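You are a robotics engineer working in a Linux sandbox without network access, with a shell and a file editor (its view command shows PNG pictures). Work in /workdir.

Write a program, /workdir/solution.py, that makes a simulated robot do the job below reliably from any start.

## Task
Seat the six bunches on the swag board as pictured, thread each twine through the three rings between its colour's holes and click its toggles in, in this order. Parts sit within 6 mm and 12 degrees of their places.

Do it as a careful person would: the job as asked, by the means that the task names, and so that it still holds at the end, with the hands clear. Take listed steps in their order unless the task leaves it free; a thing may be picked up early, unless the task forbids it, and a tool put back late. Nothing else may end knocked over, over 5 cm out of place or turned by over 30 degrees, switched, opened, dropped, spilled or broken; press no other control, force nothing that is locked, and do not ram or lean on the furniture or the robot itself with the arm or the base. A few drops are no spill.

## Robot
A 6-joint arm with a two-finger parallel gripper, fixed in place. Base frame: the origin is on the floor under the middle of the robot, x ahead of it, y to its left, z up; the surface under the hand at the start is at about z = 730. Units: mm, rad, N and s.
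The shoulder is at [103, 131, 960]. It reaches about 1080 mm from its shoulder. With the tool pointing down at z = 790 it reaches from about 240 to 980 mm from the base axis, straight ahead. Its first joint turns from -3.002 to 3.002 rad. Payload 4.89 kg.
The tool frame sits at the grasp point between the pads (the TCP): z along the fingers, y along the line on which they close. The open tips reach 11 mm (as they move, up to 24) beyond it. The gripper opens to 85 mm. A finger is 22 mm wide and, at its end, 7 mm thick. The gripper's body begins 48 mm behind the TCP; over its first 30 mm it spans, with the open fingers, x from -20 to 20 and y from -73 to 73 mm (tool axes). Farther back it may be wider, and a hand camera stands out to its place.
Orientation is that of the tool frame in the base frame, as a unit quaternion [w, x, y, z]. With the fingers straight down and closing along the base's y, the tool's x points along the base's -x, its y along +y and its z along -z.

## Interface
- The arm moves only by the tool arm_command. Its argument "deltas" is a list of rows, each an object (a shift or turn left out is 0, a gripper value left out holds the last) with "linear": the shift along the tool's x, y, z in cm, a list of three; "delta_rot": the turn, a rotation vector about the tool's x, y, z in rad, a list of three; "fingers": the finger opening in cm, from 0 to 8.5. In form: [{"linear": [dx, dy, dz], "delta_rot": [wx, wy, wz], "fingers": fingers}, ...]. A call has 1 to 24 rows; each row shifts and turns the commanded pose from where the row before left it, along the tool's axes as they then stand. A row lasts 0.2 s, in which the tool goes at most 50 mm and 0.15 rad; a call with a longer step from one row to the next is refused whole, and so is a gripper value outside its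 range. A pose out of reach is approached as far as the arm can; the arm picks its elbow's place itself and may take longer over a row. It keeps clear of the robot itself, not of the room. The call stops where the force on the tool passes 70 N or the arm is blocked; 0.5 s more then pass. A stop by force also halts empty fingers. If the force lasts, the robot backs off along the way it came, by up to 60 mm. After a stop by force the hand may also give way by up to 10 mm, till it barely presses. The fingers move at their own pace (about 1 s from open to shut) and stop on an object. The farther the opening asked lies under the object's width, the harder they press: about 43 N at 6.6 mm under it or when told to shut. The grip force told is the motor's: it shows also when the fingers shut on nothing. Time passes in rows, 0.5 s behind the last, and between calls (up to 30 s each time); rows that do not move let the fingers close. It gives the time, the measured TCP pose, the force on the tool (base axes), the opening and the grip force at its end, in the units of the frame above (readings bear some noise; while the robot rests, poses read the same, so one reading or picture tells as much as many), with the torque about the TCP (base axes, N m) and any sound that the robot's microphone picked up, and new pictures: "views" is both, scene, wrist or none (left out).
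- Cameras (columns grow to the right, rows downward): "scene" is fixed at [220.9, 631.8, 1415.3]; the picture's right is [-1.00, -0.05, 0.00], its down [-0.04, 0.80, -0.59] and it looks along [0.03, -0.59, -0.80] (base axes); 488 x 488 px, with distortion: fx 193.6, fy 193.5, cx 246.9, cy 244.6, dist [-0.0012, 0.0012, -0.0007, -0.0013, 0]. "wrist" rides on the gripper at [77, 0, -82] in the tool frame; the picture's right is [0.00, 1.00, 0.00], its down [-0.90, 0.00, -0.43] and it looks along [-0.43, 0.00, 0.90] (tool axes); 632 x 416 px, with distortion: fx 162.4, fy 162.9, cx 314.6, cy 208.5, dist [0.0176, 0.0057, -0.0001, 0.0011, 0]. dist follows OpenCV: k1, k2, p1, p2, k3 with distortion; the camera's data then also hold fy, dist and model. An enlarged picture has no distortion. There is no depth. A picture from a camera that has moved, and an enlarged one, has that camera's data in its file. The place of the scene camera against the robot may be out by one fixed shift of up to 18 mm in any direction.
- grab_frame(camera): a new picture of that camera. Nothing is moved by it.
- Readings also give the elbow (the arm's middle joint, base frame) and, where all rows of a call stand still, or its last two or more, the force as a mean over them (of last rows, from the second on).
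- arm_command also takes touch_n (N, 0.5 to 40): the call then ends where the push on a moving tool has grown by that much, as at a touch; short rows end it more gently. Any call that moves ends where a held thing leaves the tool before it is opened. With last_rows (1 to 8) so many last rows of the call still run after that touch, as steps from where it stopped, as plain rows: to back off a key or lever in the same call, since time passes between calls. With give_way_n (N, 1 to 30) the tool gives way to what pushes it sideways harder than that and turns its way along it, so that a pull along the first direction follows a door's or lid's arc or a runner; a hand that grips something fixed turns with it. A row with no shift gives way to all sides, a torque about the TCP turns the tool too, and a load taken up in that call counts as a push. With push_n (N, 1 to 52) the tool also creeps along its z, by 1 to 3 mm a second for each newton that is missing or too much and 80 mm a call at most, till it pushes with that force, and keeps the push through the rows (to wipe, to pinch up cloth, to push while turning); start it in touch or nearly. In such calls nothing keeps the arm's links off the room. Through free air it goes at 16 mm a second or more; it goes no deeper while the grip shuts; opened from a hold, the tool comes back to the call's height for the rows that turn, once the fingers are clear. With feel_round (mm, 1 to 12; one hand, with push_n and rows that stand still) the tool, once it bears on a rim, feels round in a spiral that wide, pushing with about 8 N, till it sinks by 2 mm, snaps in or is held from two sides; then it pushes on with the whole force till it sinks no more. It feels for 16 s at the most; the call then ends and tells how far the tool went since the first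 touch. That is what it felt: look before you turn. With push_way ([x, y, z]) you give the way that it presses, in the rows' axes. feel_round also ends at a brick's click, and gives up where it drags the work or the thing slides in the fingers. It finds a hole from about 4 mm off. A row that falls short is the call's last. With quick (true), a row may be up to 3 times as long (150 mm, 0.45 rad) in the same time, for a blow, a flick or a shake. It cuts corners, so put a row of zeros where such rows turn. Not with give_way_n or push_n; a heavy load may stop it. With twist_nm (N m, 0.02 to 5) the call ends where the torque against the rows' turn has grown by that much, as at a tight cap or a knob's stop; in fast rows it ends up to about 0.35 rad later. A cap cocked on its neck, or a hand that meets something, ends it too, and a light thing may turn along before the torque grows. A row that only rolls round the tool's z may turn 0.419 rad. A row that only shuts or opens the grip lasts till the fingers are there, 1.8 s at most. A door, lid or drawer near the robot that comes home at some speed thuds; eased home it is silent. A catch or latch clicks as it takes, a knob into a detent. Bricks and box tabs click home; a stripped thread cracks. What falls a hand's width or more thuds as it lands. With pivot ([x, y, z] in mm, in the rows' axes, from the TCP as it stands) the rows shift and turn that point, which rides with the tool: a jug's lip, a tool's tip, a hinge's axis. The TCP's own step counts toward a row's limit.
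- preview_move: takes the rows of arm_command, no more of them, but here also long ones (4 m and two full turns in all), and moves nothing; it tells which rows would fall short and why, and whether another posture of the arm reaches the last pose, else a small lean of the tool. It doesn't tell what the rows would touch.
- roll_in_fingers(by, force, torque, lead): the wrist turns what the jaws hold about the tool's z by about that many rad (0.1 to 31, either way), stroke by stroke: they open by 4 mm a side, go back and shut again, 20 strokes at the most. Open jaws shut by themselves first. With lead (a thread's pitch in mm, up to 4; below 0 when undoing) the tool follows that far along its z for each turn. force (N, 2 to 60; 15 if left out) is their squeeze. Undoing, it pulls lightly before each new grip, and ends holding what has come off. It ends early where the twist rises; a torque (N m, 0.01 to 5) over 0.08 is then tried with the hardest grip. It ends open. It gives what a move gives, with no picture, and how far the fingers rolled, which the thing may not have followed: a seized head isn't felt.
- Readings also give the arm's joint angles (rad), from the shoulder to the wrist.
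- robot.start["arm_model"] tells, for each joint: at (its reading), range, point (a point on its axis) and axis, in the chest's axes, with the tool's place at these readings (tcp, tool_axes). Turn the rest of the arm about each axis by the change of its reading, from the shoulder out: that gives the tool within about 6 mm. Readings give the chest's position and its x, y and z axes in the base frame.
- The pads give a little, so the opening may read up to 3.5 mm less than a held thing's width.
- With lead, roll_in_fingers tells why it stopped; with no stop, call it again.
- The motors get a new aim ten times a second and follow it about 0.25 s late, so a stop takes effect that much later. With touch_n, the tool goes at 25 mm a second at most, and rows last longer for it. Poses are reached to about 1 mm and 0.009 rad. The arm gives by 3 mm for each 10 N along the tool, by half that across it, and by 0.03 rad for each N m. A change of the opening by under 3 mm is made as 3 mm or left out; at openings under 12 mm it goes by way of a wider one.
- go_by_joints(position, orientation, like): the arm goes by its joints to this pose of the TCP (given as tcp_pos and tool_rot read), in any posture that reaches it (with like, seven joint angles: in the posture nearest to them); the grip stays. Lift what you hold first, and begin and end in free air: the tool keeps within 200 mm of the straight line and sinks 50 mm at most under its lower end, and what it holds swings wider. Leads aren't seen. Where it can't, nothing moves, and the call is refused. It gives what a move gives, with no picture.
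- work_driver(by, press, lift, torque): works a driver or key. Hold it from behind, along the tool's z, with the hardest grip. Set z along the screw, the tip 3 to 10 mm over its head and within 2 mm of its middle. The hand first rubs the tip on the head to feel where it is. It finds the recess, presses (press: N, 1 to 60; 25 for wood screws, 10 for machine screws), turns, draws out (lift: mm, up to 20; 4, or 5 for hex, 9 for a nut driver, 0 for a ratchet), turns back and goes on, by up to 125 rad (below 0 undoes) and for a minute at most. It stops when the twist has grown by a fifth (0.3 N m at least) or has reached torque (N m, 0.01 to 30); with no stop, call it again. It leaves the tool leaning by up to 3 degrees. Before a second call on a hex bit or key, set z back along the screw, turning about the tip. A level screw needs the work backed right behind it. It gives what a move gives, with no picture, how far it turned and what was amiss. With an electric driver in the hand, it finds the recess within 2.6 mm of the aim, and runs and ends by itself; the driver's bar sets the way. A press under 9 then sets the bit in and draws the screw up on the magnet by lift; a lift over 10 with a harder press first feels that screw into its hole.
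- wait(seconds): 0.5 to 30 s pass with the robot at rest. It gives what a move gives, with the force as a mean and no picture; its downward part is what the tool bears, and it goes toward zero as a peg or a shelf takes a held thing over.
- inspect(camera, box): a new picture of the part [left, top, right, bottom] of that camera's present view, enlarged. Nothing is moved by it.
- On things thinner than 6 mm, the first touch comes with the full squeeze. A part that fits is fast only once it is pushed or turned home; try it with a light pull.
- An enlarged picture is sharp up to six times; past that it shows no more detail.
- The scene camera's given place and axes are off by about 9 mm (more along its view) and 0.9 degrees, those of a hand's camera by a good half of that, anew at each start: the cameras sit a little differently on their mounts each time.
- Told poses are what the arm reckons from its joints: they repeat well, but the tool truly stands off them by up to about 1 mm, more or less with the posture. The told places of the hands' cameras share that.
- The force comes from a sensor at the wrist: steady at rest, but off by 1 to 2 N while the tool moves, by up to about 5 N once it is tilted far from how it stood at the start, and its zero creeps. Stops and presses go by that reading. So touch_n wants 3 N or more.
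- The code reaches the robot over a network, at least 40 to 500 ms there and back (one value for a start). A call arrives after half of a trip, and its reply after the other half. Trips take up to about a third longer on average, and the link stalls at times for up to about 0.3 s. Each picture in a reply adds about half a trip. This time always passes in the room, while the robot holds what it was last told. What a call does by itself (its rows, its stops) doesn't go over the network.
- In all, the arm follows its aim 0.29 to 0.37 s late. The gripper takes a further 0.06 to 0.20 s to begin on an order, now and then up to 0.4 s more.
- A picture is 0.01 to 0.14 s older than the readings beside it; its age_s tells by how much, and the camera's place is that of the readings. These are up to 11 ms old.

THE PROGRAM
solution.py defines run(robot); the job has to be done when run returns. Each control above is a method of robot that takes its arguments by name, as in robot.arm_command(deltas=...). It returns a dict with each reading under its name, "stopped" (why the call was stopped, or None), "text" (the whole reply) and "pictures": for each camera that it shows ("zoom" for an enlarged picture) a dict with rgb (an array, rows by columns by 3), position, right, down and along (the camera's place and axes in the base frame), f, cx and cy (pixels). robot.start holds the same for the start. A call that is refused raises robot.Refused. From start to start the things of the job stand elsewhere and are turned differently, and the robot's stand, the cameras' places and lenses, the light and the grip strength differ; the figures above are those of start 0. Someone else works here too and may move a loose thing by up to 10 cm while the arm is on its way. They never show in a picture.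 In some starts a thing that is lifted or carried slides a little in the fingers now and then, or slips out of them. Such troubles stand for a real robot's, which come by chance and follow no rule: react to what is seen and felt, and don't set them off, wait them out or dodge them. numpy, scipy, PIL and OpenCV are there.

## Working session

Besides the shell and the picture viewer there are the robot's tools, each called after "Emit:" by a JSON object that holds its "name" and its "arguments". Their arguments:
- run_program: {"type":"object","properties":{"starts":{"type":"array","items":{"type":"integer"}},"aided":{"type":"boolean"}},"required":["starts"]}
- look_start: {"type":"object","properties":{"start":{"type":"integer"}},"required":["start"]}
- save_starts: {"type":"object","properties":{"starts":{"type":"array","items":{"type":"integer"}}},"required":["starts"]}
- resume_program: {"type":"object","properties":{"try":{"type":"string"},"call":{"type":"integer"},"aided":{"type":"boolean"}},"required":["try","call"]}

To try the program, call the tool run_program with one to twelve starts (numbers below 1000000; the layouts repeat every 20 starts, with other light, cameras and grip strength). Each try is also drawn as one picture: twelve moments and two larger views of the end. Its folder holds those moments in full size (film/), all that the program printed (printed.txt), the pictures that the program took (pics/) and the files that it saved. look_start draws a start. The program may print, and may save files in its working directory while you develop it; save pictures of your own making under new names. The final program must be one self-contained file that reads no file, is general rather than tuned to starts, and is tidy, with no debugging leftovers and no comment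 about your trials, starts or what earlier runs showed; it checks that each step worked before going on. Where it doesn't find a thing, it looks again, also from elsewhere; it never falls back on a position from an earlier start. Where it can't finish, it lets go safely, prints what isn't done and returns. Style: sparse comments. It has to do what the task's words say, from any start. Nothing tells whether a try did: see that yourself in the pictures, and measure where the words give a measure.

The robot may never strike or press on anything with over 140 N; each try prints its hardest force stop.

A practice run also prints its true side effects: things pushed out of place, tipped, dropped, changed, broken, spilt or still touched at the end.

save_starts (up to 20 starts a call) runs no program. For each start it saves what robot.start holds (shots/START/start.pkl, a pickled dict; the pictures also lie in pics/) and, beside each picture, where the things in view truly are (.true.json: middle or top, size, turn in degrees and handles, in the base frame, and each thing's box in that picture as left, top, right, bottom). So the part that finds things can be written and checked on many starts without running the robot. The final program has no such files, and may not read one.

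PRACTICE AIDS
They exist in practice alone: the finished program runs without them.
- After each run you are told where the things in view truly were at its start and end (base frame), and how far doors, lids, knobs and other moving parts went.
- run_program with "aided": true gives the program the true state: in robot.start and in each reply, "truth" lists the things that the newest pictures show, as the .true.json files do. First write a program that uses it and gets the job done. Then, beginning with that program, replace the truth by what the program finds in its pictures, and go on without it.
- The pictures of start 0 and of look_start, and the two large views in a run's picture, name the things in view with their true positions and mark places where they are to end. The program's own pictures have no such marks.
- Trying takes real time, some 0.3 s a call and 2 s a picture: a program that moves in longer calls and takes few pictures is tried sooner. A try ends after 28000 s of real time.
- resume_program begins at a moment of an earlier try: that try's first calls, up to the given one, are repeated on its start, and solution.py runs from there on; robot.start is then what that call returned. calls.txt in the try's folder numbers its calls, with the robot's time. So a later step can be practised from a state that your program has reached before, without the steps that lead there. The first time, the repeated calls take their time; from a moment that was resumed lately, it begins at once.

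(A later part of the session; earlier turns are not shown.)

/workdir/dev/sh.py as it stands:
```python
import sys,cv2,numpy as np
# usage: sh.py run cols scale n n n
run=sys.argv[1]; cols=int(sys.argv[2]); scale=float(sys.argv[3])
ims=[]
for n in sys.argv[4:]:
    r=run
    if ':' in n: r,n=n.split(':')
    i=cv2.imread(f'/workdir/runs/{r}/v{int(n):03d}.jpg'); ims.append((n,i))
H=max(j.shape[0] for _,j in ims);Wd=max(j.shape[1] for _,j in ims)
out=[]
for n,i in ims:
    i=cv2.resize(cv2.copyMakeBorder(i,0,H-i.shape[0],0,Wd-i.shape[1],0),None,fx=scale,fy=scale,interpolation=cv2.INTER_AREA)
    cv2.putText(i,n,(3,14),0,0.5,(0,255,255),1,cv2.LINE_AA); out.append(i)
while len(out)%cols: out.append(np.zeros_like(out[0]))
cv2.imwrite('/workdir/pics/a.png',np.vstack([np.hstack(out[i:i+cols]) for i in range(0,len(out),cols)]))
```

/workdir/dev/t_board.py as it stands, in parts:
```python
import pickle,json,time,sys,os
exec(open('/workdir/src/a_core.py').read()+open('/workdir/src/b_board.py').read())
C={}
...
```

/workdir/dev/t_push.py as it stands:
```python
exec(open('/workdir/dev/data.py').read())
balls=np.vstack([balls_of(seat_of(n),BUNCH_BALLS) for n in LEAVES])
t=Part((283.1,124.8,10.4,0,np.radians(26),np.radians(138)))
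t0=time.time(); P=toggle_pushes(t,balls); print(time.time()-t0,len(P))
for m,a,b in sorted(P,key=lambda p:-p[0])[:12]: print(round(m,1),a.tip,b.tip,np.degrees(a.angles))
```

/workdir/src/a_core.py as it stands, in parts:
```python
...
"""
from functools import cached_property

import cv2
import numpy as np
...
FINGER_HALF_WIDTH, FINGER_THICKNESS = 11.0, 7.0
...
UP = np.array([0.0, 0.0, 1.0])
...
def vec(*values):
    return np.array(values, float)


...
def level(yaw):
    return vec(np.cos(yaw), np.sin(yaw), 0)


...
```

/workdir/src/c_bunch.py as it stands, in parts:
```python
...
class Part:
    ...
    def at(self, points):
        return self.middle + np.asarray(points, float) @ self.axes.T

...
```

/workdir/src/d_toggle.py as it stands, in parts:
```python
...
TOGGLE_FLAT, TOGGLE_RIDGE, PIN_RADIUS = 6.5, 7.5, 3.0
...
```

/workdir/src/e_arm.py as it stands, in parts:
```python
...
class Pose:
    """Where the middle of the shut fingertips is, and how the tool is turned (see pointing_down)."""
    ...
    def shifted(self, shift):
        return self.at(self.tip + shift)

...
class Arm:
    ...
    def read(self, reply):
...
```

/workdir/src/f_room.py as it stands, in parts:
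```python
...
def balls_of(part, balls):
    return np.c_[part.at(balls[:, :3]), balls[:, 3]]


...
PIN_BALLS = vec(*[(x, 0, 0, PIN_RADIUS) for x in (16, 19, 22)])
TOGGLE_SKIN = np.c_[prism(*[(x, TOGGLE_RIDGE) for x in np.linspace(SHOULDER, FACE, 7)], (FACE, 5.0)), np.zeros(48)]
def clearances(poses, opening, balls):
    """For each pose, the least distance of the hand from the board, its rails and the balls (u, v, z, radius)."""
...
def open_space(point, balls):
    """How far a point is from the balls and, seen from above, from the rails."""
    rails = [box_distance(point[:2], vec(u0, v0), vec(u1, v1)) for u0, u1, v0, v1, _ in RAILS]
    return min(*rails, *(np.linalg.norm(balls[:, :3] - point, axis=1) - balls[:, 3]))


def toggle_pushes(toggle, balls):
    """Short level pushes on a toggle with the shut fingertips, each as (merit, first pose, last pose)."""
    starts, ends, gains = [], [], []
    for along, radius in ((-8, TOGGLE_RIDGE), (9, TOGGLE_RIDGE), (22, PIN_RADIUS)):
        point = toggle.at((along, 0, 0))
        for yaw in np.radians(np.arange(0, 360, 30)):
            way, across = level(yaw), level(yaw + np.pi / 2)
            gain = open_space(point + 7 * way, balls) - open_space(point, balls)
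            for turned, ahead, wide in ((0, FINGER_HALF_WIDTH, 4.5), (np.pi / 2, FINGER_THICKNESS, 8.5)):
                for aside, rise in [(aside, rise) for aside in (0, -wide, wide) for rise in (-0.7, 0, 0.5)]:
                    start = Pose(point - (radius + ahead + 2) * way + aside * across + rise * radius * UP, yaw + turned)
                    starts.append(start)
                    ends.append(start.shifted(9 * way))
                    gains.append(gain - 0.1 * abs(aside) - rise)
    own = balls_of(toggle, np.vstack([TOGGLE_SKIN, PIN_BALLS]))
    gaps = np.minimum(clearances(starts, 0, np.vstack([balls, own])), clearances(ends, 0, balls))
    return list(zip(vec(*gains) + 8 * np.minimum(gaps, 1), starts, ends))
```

```bash
cd /workdir && cat runs/031_start21/log.txt | dev/f 160 | grep -v look | head -50; echo '["029_start22","seat","black",["teal","white","red","green","purple"],[260,119,18]]' > dev/args.json
```

```text
>> #0 seat red
#1 move [-100. -23.8 70.8] [90. 0. 0.] err [-0.2 -0.2 0.3] F [-0.1 0.6 -0.1] o 26.0 153.3
#3 move [-240. -23.8 70.8] [90. 0. 0.] err [-0.4 -0.1 0.5] F [0.1 0.4 0.1] o 26.0 155.2
<< #4 measure_bunch = None
>> #4 find_bunch red
#5 move [-205. -89.1 104.6] [90. 0. 0.] err [ 0.6 -0.2 0.3] F [-0.2 0.1 0.4] o 26.0 157.7
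#7 move [-135. 17.1 104.6] [-90. 0. 0.] err [-0.4 -0.9 0.3] F [-0.1 -0.3 0.4] o 26.0 164.0
#9 move [-108.7 -39.5 68. ] [62. 0. 0.] err [-0.3 -0. 0.6] F [-0. 0.6 0.4] o 26.0 174.5
#11 move [-232.6 25.7 68. ] [62. 0. 0.] err [0. 0.2 0.4] F [0.5 0.2 0. ] o 26.0 176.4
<< #12 measure_bunch = [-136.2 58.9 12.3] r-50 p-12.0 y63.1 s0.72 | berry err [-0.2 1.4 -1.1] -12 52
<< #12 find_bunch = [-136.2 58.9 12.3] r-50 p-12.0 y63.1 s0.72 | berry err [-0.2 1.4 -1.1] -12 52
>> #12 place_bunch red [-136.2 58.9 12.3] r-50 p-12.0 y63.1 s0.72 False
#13 move [-161.8 71.8 48. ] [ 63. -0. -34.] err [ 0.2 -0. 0.2] F [-1.8 1. 2.5] o 26.0 179.5
#15 move [-140. 60.8 12.3] [ 63. -0. -34.] err [ 0.3 -0.1 0. ] F [-1.7 1.1 2.6] o 26.0 182.5
#16 fingers 0 5.9 23.5 F [0.4 0.2 4.9]
<< #16 take = Hold([-0.1 0. 2.5],10)
#17 move [-139.8 60.7 66.2] [ 63. 0. -34.] err [-0.4 -0.1 -0.2] F [-2.1 1.1 1.3] o 5.3 185.9
#18 move [-95. 127.6 66.2] [90. 10. 0.] err [ 0.6 0.1 -0.1] F [-0.5 -0.8 -0.7] o 5.3 188.7
#19 move [-95. 127.6 38.2] [90. 10. 0.] err [ 0.6 -0.4 -0.1] F [ 0.1 -0.5 0. ] o 5.3 190.1
#20 move [-94.7 127.4 18.2] [90. 10. -0.] err [-0.2 0.2 5.4] F [0.2 0.8 0.5] o 4.8 STOP row 5: touch 191.9
#21 fingers 20 20.0 0.2 F [-0.1 -0.2 -0.2]
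#22 move [-95. 122.5 53.2] [90. 10. -0.] err [ 0.2 -0.4 0.1] F [-0.1 -0.2 -0.7] o 20.0 194.8
<< #22 place_bunch = True
#23 move [-25.3 51.8 74.2] [90. 0. 0.] err [ 0.7 -0.2 -0.2] F [-0. 0.7 0. ] o 26.0 196.8
#25 move [-165.3 52.5 74.2] [90. 0. 0.] err [-0. -0.4 0.2] F [ 0.8 -0.1 0.2] o 26.0 198.8
<< #26 measure_bunch = [-95.3 126.5 17.2] r0 p-0.8 y90.5 s0.75 | berry err [-0.9 1.5 0.8] 1 0
>> #26 survey
#27 move [-210. -100. 200.] [90. 0. 0.] err [ 0.8 -0.3 0.6] F [ 0.4 0.2 -0.2] o 26.0 202.0
#29 move [ 210. -100. 200.] [90. 0. 0.] err [-0.3 1. -0.2] F [-0.5 -0.1 0.4] o 26.0 205.3
END [('willow', ([-274.3, 73.7, 17.1]), 0, 0), ('bud', ([-184.5, 75.9, 17.1]), -2, 0), ('berry', ([-94. , 73.2, 17.1]), 1, 0), ('fern', ([264. , -96.1, 17.1]), 
DONE
```

Emit:
{"name": "resume_program", "arguments": {"try": "029_start22", "call": 189, "aided": true}}

```text
start 22: the program ran to its end; ended at 345 s after 40 calls; force stops 0; side effects: none; picture: runs/032_start22/film.png
truly, at the start (base frame, mm): ringed willow bunch middle [433.0, -472.0, 759.0], turned 45.0 degrees; ringed bud bunch middle [582.0, -323.0, 759.0], turned 45.0 degrees; ringed berry bunch middle [285.0, -621.0, 759.0], turned 45.0 degrees; ringed fern bunch middle [656.0, -249.0, 759.0], turned 45.0 degrees; ringed heather bunch middle [359.0, -546.0, 759.0], turned 45.0 degrees; ringed eucalyptus bunch middle [508.0, -398.0, 759.0], turned 45.0 degrees; red twine middle [145.0, -626.0, 743.0]; red toggle middle [228.0, -739.0, 747.0], turned 45.0 degrees; red toggle middle [259.0, -708.0, 747.0], turned 45.0 degrees; blue twine middle [661.0, -109.0, 743.0]; blue toggle middle [775.0, -192.0, 747.0], turned 45.0 degrees; blue toggle middle [744.0, -223.0, 747.0], turned 45.0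 degrees
truly, at the end (base frame, mm): ringed willow bunch middle [155.0, -509.0, 759.0], turned 45.0 degrees; ringed bud bunch middle [219.0, -446.0, 759.0], turned 45.0 degrees; ringed berry bunch middle [282.0, -382.0, 759.0], turned 45.0 degrees; ringed fern bunch middle [416.0, -247.0, 759.0], turned 45.0 degrees; ringed heather bunch middle [480.0, -184.0, 759.0], turned 45.0 degrees; ringed eucalyptus bunch middle [544.0, -120.0, 759.0], turned 45.0 degrees; red twine middle [145.0, -626.0, 743.0]; red toggle middle [228.0, -739.0, 747.0], turned 45.0 degrees; red toggle middle [259.0, -708.0, 747.0], turned 45.0 degrees; blue twine middle [661.0, -109.0, 743.0]; blue toggle middle [775.0, -192.0, 747.0], turned 45.0 degrees; blue toggle middle [744.0, -223.0, 747.0], turned 45.0 degrees; swag board middle [403.0, -368.0, 743.0], turned 45.0 degrees; swag leaflet middle [736.0, -586.0, 863.0], turned -144.0 degrees
```

```bash
cd /workdir && grep -E '^[^#]|STOP' runs/032_start22/log.txt | dev/f 160 | head -50; echo '["029_start34","thread","blue",["teal","white","red","green","purple","black"],[283,125,10]]' > dev/args.json
```

```text
>> #0 seat black
<< #4 measure_bunch = None
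>> #4 find_bunch black
<< #10 measure_bunch = None
<< #16 measure_bunch = None
<< #20 measure_bunch = [169.9 57. 44.3] r-1 p12.4 y89.0 s0.78 | eucalyptus err [-0.6 0.6 1.2] -1 13
<< #20 find_bunch = [169.9 57. 44.3] r-1 p12.4 y89.0 s0.78 | eucalyptus err [-0.6 0.6 1.2] -1 13
>> #20 place_bunch black [169.9 57. 44.3] r-1 p12.4 y89.0 s0.78 False
<< #24 take = Hold([0.7 0. 2. ],-13)
<< #30 place_bunch = True
<< #34 measure_bunch = [274.9 127.3 17.9] r0 p-0.4 y90.0 s0.79 | eucalyptus err [-0.8 0.4 1.3] 0 0
>> #34 survey
END [('willow', ([-274.4, 75.2, 16.9]), 0, 0), ('bud', ([-184.6, 74.4, 16.9]), 0, 0), ('berry', ([-94.8, 75.1, 16.9]), 0, 0), ('fern', ([95.4, 75.8, 16.9]), 0, 
DONE
```

Emit:
{"name": "resume_program", "arguments": {"try": "029_start34", "call": 312, "aided": true}}

```text
start 34: the program ran to its end; ended at 997 s after 293 calls; force stops 0; side effects: none; picture: runs/033_start34/film.png
truly, at the start (base frame, mm): ringed willow bunch middle [469.0, -507.0, 759.0], turned 45.0 degrees; ringed bud bunch middle [617.0, -359.0, 759.0], turned 45.0 degrees; ringed berry bunch middle [320.0, -656.0, 759.0], turned 45.0 degrees; ringed fern bunch middle [691.0, -284.0, 759.0], turned 45.0 degrees; ringed heather bunch middle [395.0, -582.0, 759.0], turned 45.0 degrees; ringed eucalyptus bunch middle [543.0, -433.0, 759.0], turned 45.0 degrees; red twine middle [180.0, -661.0, 743.0]; red toggle middle [263.0, -774.0, 747.0], turned 45.0 degrees; red toggle middle [294.0, -743.0, 747.0], turned 45.0 degrees; blue twine middle [696.0, -145.0, 743.0]; blue toggle middle [810.0, -227.0, 747.0], turned 45.0 degrees; blue toggle middle [779.0, -258.0, 747.0], turned 45.0 degrees
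truly, at the end (base frame, mm): ringed willow bunch middle [188.0, -542.0, 759.0], turned 44.0 degrees; ringed bud bunch middle [254.0, -481.0, 759.0], turned 45.0 degrees; ringed berry bunch middle [318.0, -418.0, 759.0], turned 45.0 degrees; ringed fern bunch middle [452.0, -283.0, 759.0], turned 45.0 degrees; ringed heather bunch middle [516.0, -220.0, 759.0], turned 45.0 degrees; ringed eucalyptus bunch middle [581.0, -156.0, 759.0], turned 46.0 degrees; red twine middle [203.0, -540.0, 747.0]; red toggle middle [254.0, -762.0, 747.0], turned 32.0 degrees; red toggle middle [289.0, -325.0, 763.0], turned -175.0 degrees; blue twine middle [579.0, -178.0, 749.0]; blue toggle middle [810.0, -227.0, 747.0], turned 46.0 degrees; blue toggle middle [360.0, -254.0, 763.0], turned 83.0 degrees; swag board middle [439.0, -403.0, 743.0], turned 45.0 degrees; swag leaflet middle [735.0, -672.0, 863.0], turned -126.0 degrees
```

```bash
cd /workdir && grep -E '^[^#]|STOP' runs/033_start34/log.txt | dev/f 160 | head -50
```

```text
>> #0 thread blue
<< #4 mt = [283.2 124.7 10.2] r3 p27.0 y137.9 s0.95 | blue e [-0.1 -0.8 1.1] -91 115
>> #4 draw 2 [283.2 124.7 10.2] r3 p27.0 y137.9 s0.95 [275. 128. 17.8] r0 p0.0 y90.0 s0.00
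>> #4 tow 2 [283.2 124.7 10.2] r3 p27.0 y137.9 s0.95 35.84
>> #4 roll_over 2 [283.2 124.7 10.2] r3 p27.0 y137.9 s0.95 [277.7 129.6 13.9]
>> #4 line_up 2 [283.2 124.7 10.2] r3 p27.0 y137.9 s0.95
>> #4 tow 2 [283.2 124.7 10.2] r3 p27.0 y137.9 s0.95 20
>> #4 nudge 2 [283.2 124.7 10.2] r3 p27.0 y137.9 s0.95
<< #14 mt = [282.8 124.9 10.1] r5 p25.3 y139.7 s0.95 | blue e [-0.6 -0.6 0.8] -89 114
>> #14 draw 2 [282.8 124.9 10.1] r5 p25.3 y139.7 s0.95 [275. 128. 17.8] r0 p0.0 y90.0 s0.00
>> #14 tow 2 [282.8 124.9 10.1] r5 p25.3 y139.7 s0.95 36.15
>> #14 roll_over 2 [282.8 124.9 10.1] r5 p25.3 y139.7 s0.95 [277.2 129.7 13.6]
>> #14 line_up 2 [282.8 124.9 10.1] r5 p25.3 y139.7 s0.95
>> #14 tow 2 [282.8 124.9 10.1] r5 p25.3 y139.7 s0.95 20
>> #14 nudge 2 [282.8 124.9 10.1] r5 p25.3 y139.7 s0.95
<< #24 mt = [283.2 124.7 10.3] r5 p24.5 y141.4 s0.93 | blue e [-0.3 -0.8 1. ] -88 113
>> #24 draw 2 [283.2 124.7 10.3] r5 p24.5 y141.4 s0.93 [275. 128. 17.8] r0 p0.0 y90.0 s0.00
>> #24 nudge 2 [283.2 124.7 10.3] r5 p24.5 y141.4 s0.93
<< #34 mt = [283.9 125. 10.2] r6 p23.1 y145.2 s0.91 | blue e [-0.5 -0.1 1.8] -86 111
>> #34 draw 2 [283.9 125. 10.2] r6 p23.1 y145.2 s0.91 [275. 128. 17.8] r0 p0.0 y90.0 s0.00
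>> #34 nudge 2 [283.9 125. 10.2] r6 p23.1 y145.2 s0.91
<< #44 mt = [285.3 124.7 10.2] r5 p20.5 y152.2 s0.89 | blue e [-0.8 -0.8 1.6] -84 108
>> #44 draw 2 [285.3 124.7 10.2] r5 p20.5 y152.2 s0.89 [275. 128. 17.8] r0 p0.0 y90.0 s0.00
>> #44 tow 2 [285.3 124.7 10.2] r5 p20.5 y152.2 s0.89 33.67
>> #44 roll_over 2 [285.3 124.7 10.2] r5 p20.5 y152.2 s0.89 [278.5 128.3 13.1]
>> #44 line_up 2 [285.3 124.7 10.2] r5 p20.5 y152.2 s0.89
>> #44 tow 2 [285.3 124.7 10.2] r5 p20.5 y152.2 s0.89 20
>> #44 nudge 2 [285.3 124.7 10.2] r5 p20.5 y152.2 s0.89
<< #54 mt = [286.9 125.4 10.9] r-14 p18.2 y160.9 s0.95 | blue e [-0.3 0.1 2.1] -80 107
>> #54 draw 2 [286.9 125.4 10.9] r-14 p18.2 y160.9 s0.95 [275. 128. 17.8] r0 p0.0 y90.0 s0.00
>> #54 tow 2 [286.9 125.4 10.9] r-14 p18.2 y160.9 s0.95 32.09
>> #54 roll_over 2 [286.9 125.4 10.9] r-14 p18.2 y160.9 s0.95 [279.6 128. 13.4]
>> #54 line_up 2 [286.9 125.4 10.9] r-14 p18.2 y160.9 s0.95
>> #54 tow 2 [286.9 125.4 10.9] r-14 p18.2 y160.9 s0.95 20
>> #54 nudge 2 [286.9 125.4 10.9] r-14 p18.2 y160.9 s0.95
<< #64 mt = [289.2 125.3 9.6] r1 p17.0 y165.6 s0.90 | blue e [-1. -0.3 1.7] -79 106
>> #64 draw 2 [289.2 125.3 9.6] r1 p17.0 y165.6 s0.90 [275. 128. 17.8] r0 p0.0 y90.0 s0.00
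>> #64 nudge 2 [289.2 125.3 9.6] r1 p17.0 y165.6 s0.90
<< #74 mt = [288.6 125.4 10.7] r27 p14.1 y165.9 s0.94 | blue e [-1.6 -0.2 2.6] -79 106
>> #74 draw 2 [288.6 125.4 10.7] r27 p14.1 y165.9 s0.94 [275. 128. 17.8] r0 p0.0 y90.0 s0.00
>> #74 nudge 2 [288.6 125.4 10.7] r27 p14.1 y165.9 s0.94
<< #84 mt = [288.6 125.5 10.7] r28 p13.8 y165.8 s0.92 | blue e [-1.6 -0.1 2.6] -79 106
>> #84 draw 2 [288.6 125.5 10.7] r28 p13.8 y165.8 s0.92 [275. 128. 17.8] r0 p0.0 y90.0 s0.00
>> #84 tow 2 [288.6 125.5 10.7] r28 p13.8 y165.8 s0.92 30.36
<< #85 best_grip = [Pose([315.6 118.4 2.2],[-12.3 -2. -7.8]), twine, 12.00]
<< #90 take = Hold([-28.3 0. -7.5],12)
<< #98 mt = [318.9 125.5 6.5] r0 p0.0 y155.5 s0.91 | blue e [-0.2 -0. 1.3] -114 90
>> #98 fetch 2 [318.9 125.5 6.5] r0 p0.0 y155.5 s0.91 321.00
>> #98 roll_over 2 [318.9 125.5 6.5] r0 p0.0 y155.5 s0.91 [311.4 128.9 6.5]
#101 move [311.4 127.8 12.8] [ 90. -28. 0.] err [0.2 0.4 2.9] F [1.1 2. 1. ] o 0.0 STOP row 7: touch 685.3
```

```bash
cd /workdir && cat runs/033_start34/log.txt | grep -A6 nudge | grep -v -E 'look|nudge' | sed -e 's/  */ /g' | cut -c1-150 | head -48; python3 dev/sh.py 033_start34 3 0.8 3 4 11 12 13 14
```

```text
#6 move [260.1 149.8 40. ] [540. 0. 0.] err [0.1 0.1 0.4] F [0.3 0.3 0.9] o 0.0 507.9
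#7 move [260.1 149.8 21.7] [540. 0. 0.] err [ 0.2 -0.2 -0.1] F [-0.1 0.2 0.8] o 0.0 509.7
#8 move [260.1 140.8 21.7] [540. 0. 0.] err [-0.3 0.4 -0. ] F [-0.4 0.6 0.3] o 0.0 511.8
#9 move [260. 142.8 21.7] [-180. 0. 0.] err [-0.5 -0.4 -0.1] F [-0.2 0.4 0.1] o 0.0 513.0
#10 move [259.7 142.6 56. ] [-180. 0. 0.] err [ 0.7 -0. 0.5] F [-0.1 0.6 0.1] o 0.0 515.0
#11 move [358.3 121.4 66. ] [138. 0. 0.] err [-0.3 -0. 0.5] F [-0.3 0.6 0.2] o 25.9 517.5
--
#16 move [259.2 149.8 40. ] [540. 0. 0.] err [ 0.1 0.2 -0.2] F [-0.1 0. 0.7] o 0.0 526.8
#17 move [259.2 149.8 21. ] [540. 0. 0.] err [ 0.1 0.5 -0.7] F [-0.3 0.4 0.5] o 0.0 528.6
#18 move [259.2 140.8 21. ] [540. 0. 0.] err [-0.2 0.5 0.2] F [-0.1 0.7 0.5] o 0.0 530.9
#19 move [259.1 142.9 21.1] [180. -0. -0.] err [ 0.7 -0.3 0.2] F [0.1 0.4 0.6] o 0.0 532.1
#20 move [259.4 142.7 56. ] [180. -0. 0.] err [ 0.3 -0.1 0.3] F [-0.1 0.4 0.4] o 0.0 534.2
#21 move [358. 124.2 66. ] [140. 0. 0.] err [-0.4 0.8 -0.3] F [0. 0.6 0.6] o 25.9 536.6
--
#26 move [259.1 149.2 40. ] [540. 0. 0.] err [ 0.5 -0.4 0.2] F [0.2 0.5 0.5] o 0.0 544.4
#27 move [259.1 149.2 19.4] [540. 0. 0.] err [ 0.4 -0.4 0.5] F [0. 0.3 0.7] o 0.0 546.4
#28 move [259.1 140.2 19.4] [540. 0. 0.] err [-0. -0.1 0.5] F [-0.1 0.7 0.5] o 0.0 548.4
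#29 move [259.1 142. 19.6] [-180. -0. -0.] err [ 0.2 -0.6 0.4] F [-0.2 0.1 0.6] o 0.0 549.7
#30 move [259.2 141.7 56. ] [-180. -0. -0.] err [-0.1 -0.7 -0. ] F [0.1 0.4 0.3] o 0.0 551.7
#31 move [358.4 126.1 66. ] [141. 0. 0.] err [ 0.2 0.6 -0.8] F [-0.5 0.8 0.4] o 25.9 554.0
--
#36 move [258.8 148.5 40. ] [540. 0. 0.] err [ 0.5 0.3 -0.1] F [-0.1 0.6 0.6] o 0.0 561.7
#37 move [258.8 148.5 18.8] [540. 0. 0.] err [ 0.5 0.1 -0.2] F [0. 0.7 0.9] o 0.0 563.7
#38 move [258.8 139.5 18.8] [540. 0. 0.] err [ 0.5 0.3 -0.2] F [-0.4 1.1 0.3] o 0.0 566.0
#39 move [259. 141.5 18.8] [180. -0. -0.] err [ 0.1 -0.4 -0.3] F [-0.1 0.5 0.3] o 0.0 567.2
#40 move [259.1 141.3 56. ] [180. -0. -0.] err [-0.1 0.1 0.3] F [-0.4 0.4 0.4] o 0.0 569.2
#41 move [358.8 131.4 66. ] [145. 0. 0.] err [0.2 0.3 0.1] F [-0.6 0.8 0.7] o 25.9 571.5
--
#46 move [258.6 146.3 40. ] [540. 0. 0.] err [ 0.1 -0.5 -0.1] F [-0.5 0.6 0.5] o 0.0 582.5
#47 move [258.6 146.3 17.9] [540. 0. 0.] err [ 0.1 -0.5 0.2] F [-0.1 0.6 0.5] o 0.0 584.6
#48 move [258.6 137.3 17.9] [540. 0. 0.] err [ 0.1 -0.9 0.2] F [-0.1 0.7 0.4] o 0.0 586.6
#49 move [258.6 138.7 18. ] [180. -0. 0.] err [ 0.5 0.4 -0. ] F [0. 0.4 0.4] o 0.0 587.9
#50 move [258.9 138.9 56. ] [180. -0. 0.] err [ 0.2 0.4 -0. ] F [0.1 0.8 0.3] o 0.0 589.9
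#51 move [358.9 140.2 66. ] [152. 0. 0.] err [ 0.3 0.7 -0.8] F [-0.1 0. 0.5] o 25.9 591.9
--
#56 move [258.7 144.2 40. ] [540. 0. 0.] err [-0.7 0.1 0.6] F [0.1 0.6 0.3] o 0.0 601.9
#57 move [258.7 144.2 17.7] [540. 0. 0.] err [ 0.3 -0.2 -0.2] F [0. 0.6 0.5] o 0.0 604.0
#58 move [258.7 135.2 17.7] [540. 0. 0.] err [ 0.1 -0.2 -0.2] F [0. 0.3 0.8] o 0.0 606.0
#59 move [258.7 136.9 17.7] [-180. 0. 0.] err [ 0.5 0.2 -0.3] F [0.4 0.5 0.3] o 0.0 607.3
#60 move [259. 137. 56.] [-180. 0. -0.] err [ 0.3 0. -0. ] F [-0.1 0.6 0.1] o 0.0 609.3
#61 move [357.3 151.8 66. ] [161. 0. 0.] err [ 0. 0.4 -0.1] F [-0.4 0.4 0.4] o 25.9 611.3
--
#66 move [260.3 142.6 40. ] [540. 0. 0.] err [ 0.3 -0. -0.3] F [0.1 0.4 0.5] o 0.0 619.1
#67 move [260.3 142.6 17.5] [540. 0. 0.] err [ 0.2 -0.3 0.6] F [0.4 0.4 1. ] o 0.0 621.1
#68 move [260.3 133.6 17.5] [540. 0. 0.] err [ 0.1 -0.4 0.4] F [0.2 1.2 0.5] o 0.0 623.1
#69 move [260.4 135.2 17.7] [-180. 0. 0.] err [-0.3 -0.3 0.5] F [0.2 0.6 0.4] o 0.0 624.4
#70 move [260.2 135. 56. ] [-180. 0. 0.] err [-0.2 0.2 -0.2] F [-0.1 0.8 0.2] o 0.0 626.4
#71 move [357.1 157.4 66. ] [166. 0. 0.] err [0.5 0.6 0.3] F [-0.1 0.6 0.4] o 25.9 628.4
```

View /workdir/pics/a.png

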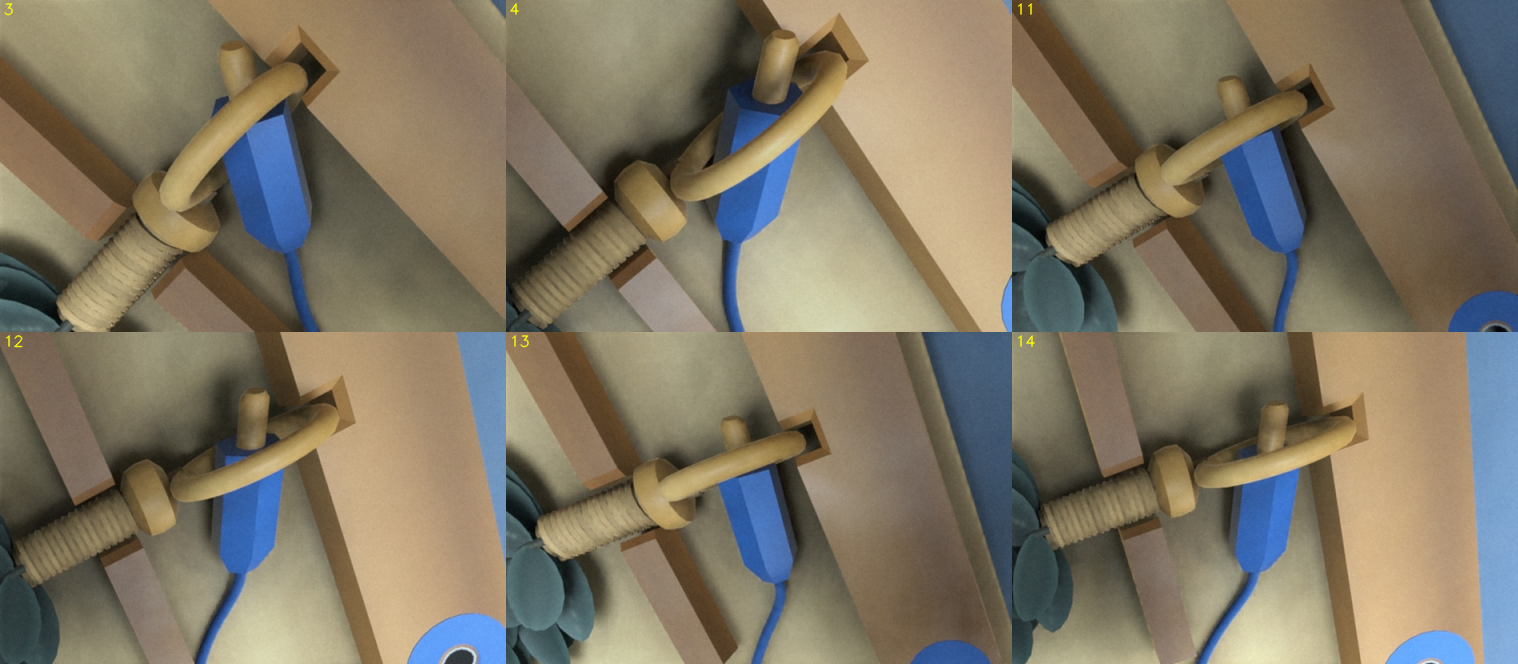

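```bash
cd /workdir && grep -E '^[^#]|STOP' runs/033_start34/log.txt | dev/f 120 | sed -n '51,100p'
```

```text
<< #107 mt = [317.9 116. 6.5] r0 p0.0 y159.4 s0.95 | blue e [-0.6 -0.6 1.3] -111 90
>> #107 fetch 2 [317.9 116. 6.5] r0 p0.0 y159.4 s0.95 321.00
>> #107 roll_over 2 [317.9 116. 6.5] r0 p0.0 y159.4 s0.95 [320.9 114.9 6.5]
#110 move [320.9 115.3 12.3] [90. 28. 0.] err [-0.2 0.3 2. ] F [-0.7 -0.7 1.8] o 0.0 STOP row 6: touch 704.5
#111 move [320.7 128.1 13.6] [90. 28. -0.] err [ 1.1 -1.7 3. ] F [ 2.9 -2.6 7.4] o 0.0 STOP None 707.1
<< #116 mt = [320.5 122.9 6.5] r0 p0.0 y159.4 s0.94 | blue e [ 0.6 -0.7 1.3] -111 90
>> #116 fetch 2 [320.5 122.9 6.5] r0 p0.0 y159.4 s0.94 321.00
>> #116 line_up 2 [320.5 122.9 6.5] r0 p0.0 y159.4 s0.94
<< #125 mt = [320.5 123.1 6.5] r0 p0.0 y159.6 s0.94 | blue e [-0. -1.3 1.3] -110 90
>> #125 fetch 2 [320.5 123.1 6.5] r0 p0.0 y159.6 s0.94 321.00
>> #125 roll_over 2 [320.5 123.1 6.5] r0 p0.0 y159.6 s0.94 [312.9 126. 6.5]
#128 move [312.9 125.6 12.3] [ 90. -28. 0.] err [-0.3 -0.8 3.3] F [1.2 1.6 0.5] o 0.0 STOP row 6: touch 738.7
<< #134 mt = [318.6 115.3 6.5] r0 p0.0 y159.8 s0.93 | blue e [0.1 0. 1.3] -110 90
>> #134 fetch 2 [318.6 115.3 6.5] r0 p0.0 y159.8 s0.93 321.00
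>> #134 roll_over 2 [318.6 115.3 6.5] r0 p0.0 y159.8 s0.93 [321.6 114.2 6.5]
#137 move [321.6 114.6 12.3] [90. 28. 0.] err [ 0.1 -0. 2.1] F [-0.8 -0.3 2.3] o 0.0 STOP row 6: touch 758.2
#138 move [321.7 127. 13.6] [90. 28. -0.] err [ 1. -2.2 2.7] F [ 2.2 -2.6 7.7] o 0.0 STOP None 760.9
<< #143 mt = [320.9 122.4 6.5] r0 p0.0 y160.1 s0.94 | blue e [ 0.3 -0.6 1.3] -110 90
>> #143 fetch 2 [320.9 122.4 6.5] r0 p0.0 y160.1 s0.94 321.00
>> #143 line_up 2 [320.9 122.4 6.5] r0 p0.0 y160.1 s0.94
<< #152 mt = [320.3 120. 6.5] r0 p0.0 y173.3 s0.93 | blue e [ 0.2 -0.5 1.3] -96 90
>> #152 fetch 2 [320.3 120. 6.5] r0 p0.0 y173.3 s0.93 321.00
>> #152 line_up 2 [320.3 120. 6.5] r0 p0.0 y173.3 s0.93
<< #161 mt = [320.4 119.3 6.5] r0 p0.0 y173.5 s0.93 | blue e [-0.5 -0.5 1.3] -97 90
>> #161 fetch 2 [320.4 119.3 6.5] r0 p0.0 y173.5 s0.93 321.00
<< #162 best_grip = [Pose([334.4 118.3 2.5],[173.5 0. -8. ]), body, 20.00]
<< #166 take = Hold([14.3 0. -2.7],0)
>> #167 lay 2 Hold([14.3 0. -2.7],0) 321.00
<< #176 mt = [355. 59.3 6.5] r0 p0.0 y141.9 s0.98 | blue e [ 0.5 -1. 0.3] -128 90
>> #177 feed 2 [355. 59.3 6.5] r0 p0.0 y141.9 s0.98 Pose([363.3 52.8 2.8],[141.9 0. 0. ]) [275. 128. 17.8] r0 p0.0 y90.0
<< #181 take = Hold([10.7 -0. -3.2],0)
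<< #190 mt = [286.5 130.2 10.8] r15 p23.5 y-170.0 s0.91 | blue e [ 0. -0.8 1.4] 66 112
>> #190 draw 2 [286.5 130.2 10.8] r15 p23.5 y-170.0 s0.91 [275. 128. 17.8] r0 p0.0 y90.0 s0.00
<< #191 best_grip = [Pose([260. 127.6 14.7],[-176.5 -11.7 -14.6]), pin, 12.00]
<< #195 take = Hold([-25.1 -0. 9. ],-36)
>> #197 lay 2 Hold([-25.1 -0. 9. ],-36) 231.00
<< #206 mt = [230.5 154.4 22.5] r0 p0.0 y180.0 s0.97 | blue e [0.1 0. 1.3] 90 90
>> #213 feed 2 [230.5 154.4 22.5] r0 p0.0 y180.0 s0.97 Pose([241. 154.4 18.8],[180. 0. 0.]) [185. 128. 17.8] r0 p0.0 y90
<< #217 take = Hold([10.8 -0. -3.6],-0)
<< #226 mt = [194.8 125.8 8.6] r21 p16.4 y169.7 s0.95 | blue e [ 0.7 -0.3 -0.3] 66 107
>> #226 draw 2 [194.8 125.8 8.6] r21 p16.4 y169.7 s0.95 [185. 128. 17.8] r0 p0.0 y90.0 s0.00
<< #227 best_grip = [Pose([166.4 133.5 13.1],[159.6 7.2 -30.5]), pin, 12.00]
<< #231 take = Hold([-29.2 -0. 1.2],-12)
>> #233 lay 2 Hold([-29.2 -0. 1.2],-12) 141.00
<< #242 mt = [140. 156.2 22.5] r0 p0.0 y177.8 s0.96 | blue e [-0.6 -0.2 1.3] 88 90
>> #249 feed 2 [140. 156.2 22.5] r0 p0.0 y177.8 s0.96 Pose([150.5 155.8 18.8],[177.8 0. 0. ]) [ 95. 128. 17.8] r0 p0.0 y
<< #253 take = Hold([10.8 0. -3.7],0)
<< #262 mt = [103.8 130.4 10. ] r-6 p21.1 y-164.9 s0.93 | blue e [-0.3 0.2 1.5] 101 109
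>> #262 draw 2 [103.8 130.4 10. ] r-6 p21.1 y-164.9 s0.93 [ 95. 128. 17.8] r0 p0.0 y90.0 s0.00
<< #263 best_grip = [Pose([ 76.1 122.9 13.9],[-164.9 -2.9 -0. ]), pin, 12.00]
```

```bash
cd /workdir && python3 - <<'EOF'
f='src/f_room.py'
s=open(f).read(); i=s.index('def toggle_pushes')
s=s[:i]+'''def toggle_pushes(toggle, balls):
    """Short level pushes on a toggle with the shut fingertips, each as (merit, first pose, last pose)."""
    starts, ends, gains = [], [], []
    for (along, radius), yaw, length in product(((-8, TOGGLE_RIDGE), (9, TOGGLE_RIDGE), (22, PIN_RADIUS)),
                                                np.radians(np.arange(0, 360, 30)), (10, 16)):
        point, way, across = toggle.at((along, 0, 0)), level(yaw), level(yaw + np.pi / 2)
        gain = open_space(point + (length - 4) * way, balls) - open_space(point, balls)
        for (turned, ahead, wide), aside, rise in product(((0, FINGER_HALF_WIDTH, 4.5), (np.pi / 2, FINGER_THICKNESS, 8.5)),
                                                          (0, -1, 1), (-0.7, 0, 0.5)):
            tip = point - (radius + ahead + 2) * way + aside * wide * across + rise * radius * UP
            starts.append(Pose(tip, yaw + turned))
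            ends.append(starts[-1].shifted(length * way))
            gains.append(gain - 0.7 * abs(aside) - 4 * rise)
    own = balls_of(toggle, np.vstack([TOGGLE_SKIN, PIN_BALLS]))
    gaps = np.minimum(clearances(starts, 0, np.vstack([balls, own])), clearances(ends, 0, balls))
    return list(zip(vec(*gains) + 10 * np.minimum(gaps, 0.8), starts, ends))


'''
open(f,'w').write(s)
f='src/a_core.py'
s=open(f).read().replace('from functools import cached_property\n','from functools import cached_property\nfrom itertools import product\n'); open(f,'w').write(s)
EOF
python3 dev/t_push.py | head -6; echo 7 > dev/seed; dev/mk inj
```

```text
3.5719153881073 1296
17.3 [259.9 150.   17.9] [259.9 134.   17.9] [360.   0.   0.]
15.5 [259.9 150.   20. ] [259.9 134.   20. ] [360.   0.   0.]
15.1 [259.9 150.   17.9] [259.9 140.   17.9] [360.   0.   0.]
13.5 [259.9 150.   21.5] [259.9 134.   21.5] [360.   0.   0.]
13.3 [259.9 150.   20. ] [259.9 140.   20. ] [360.   0.   0.]
```

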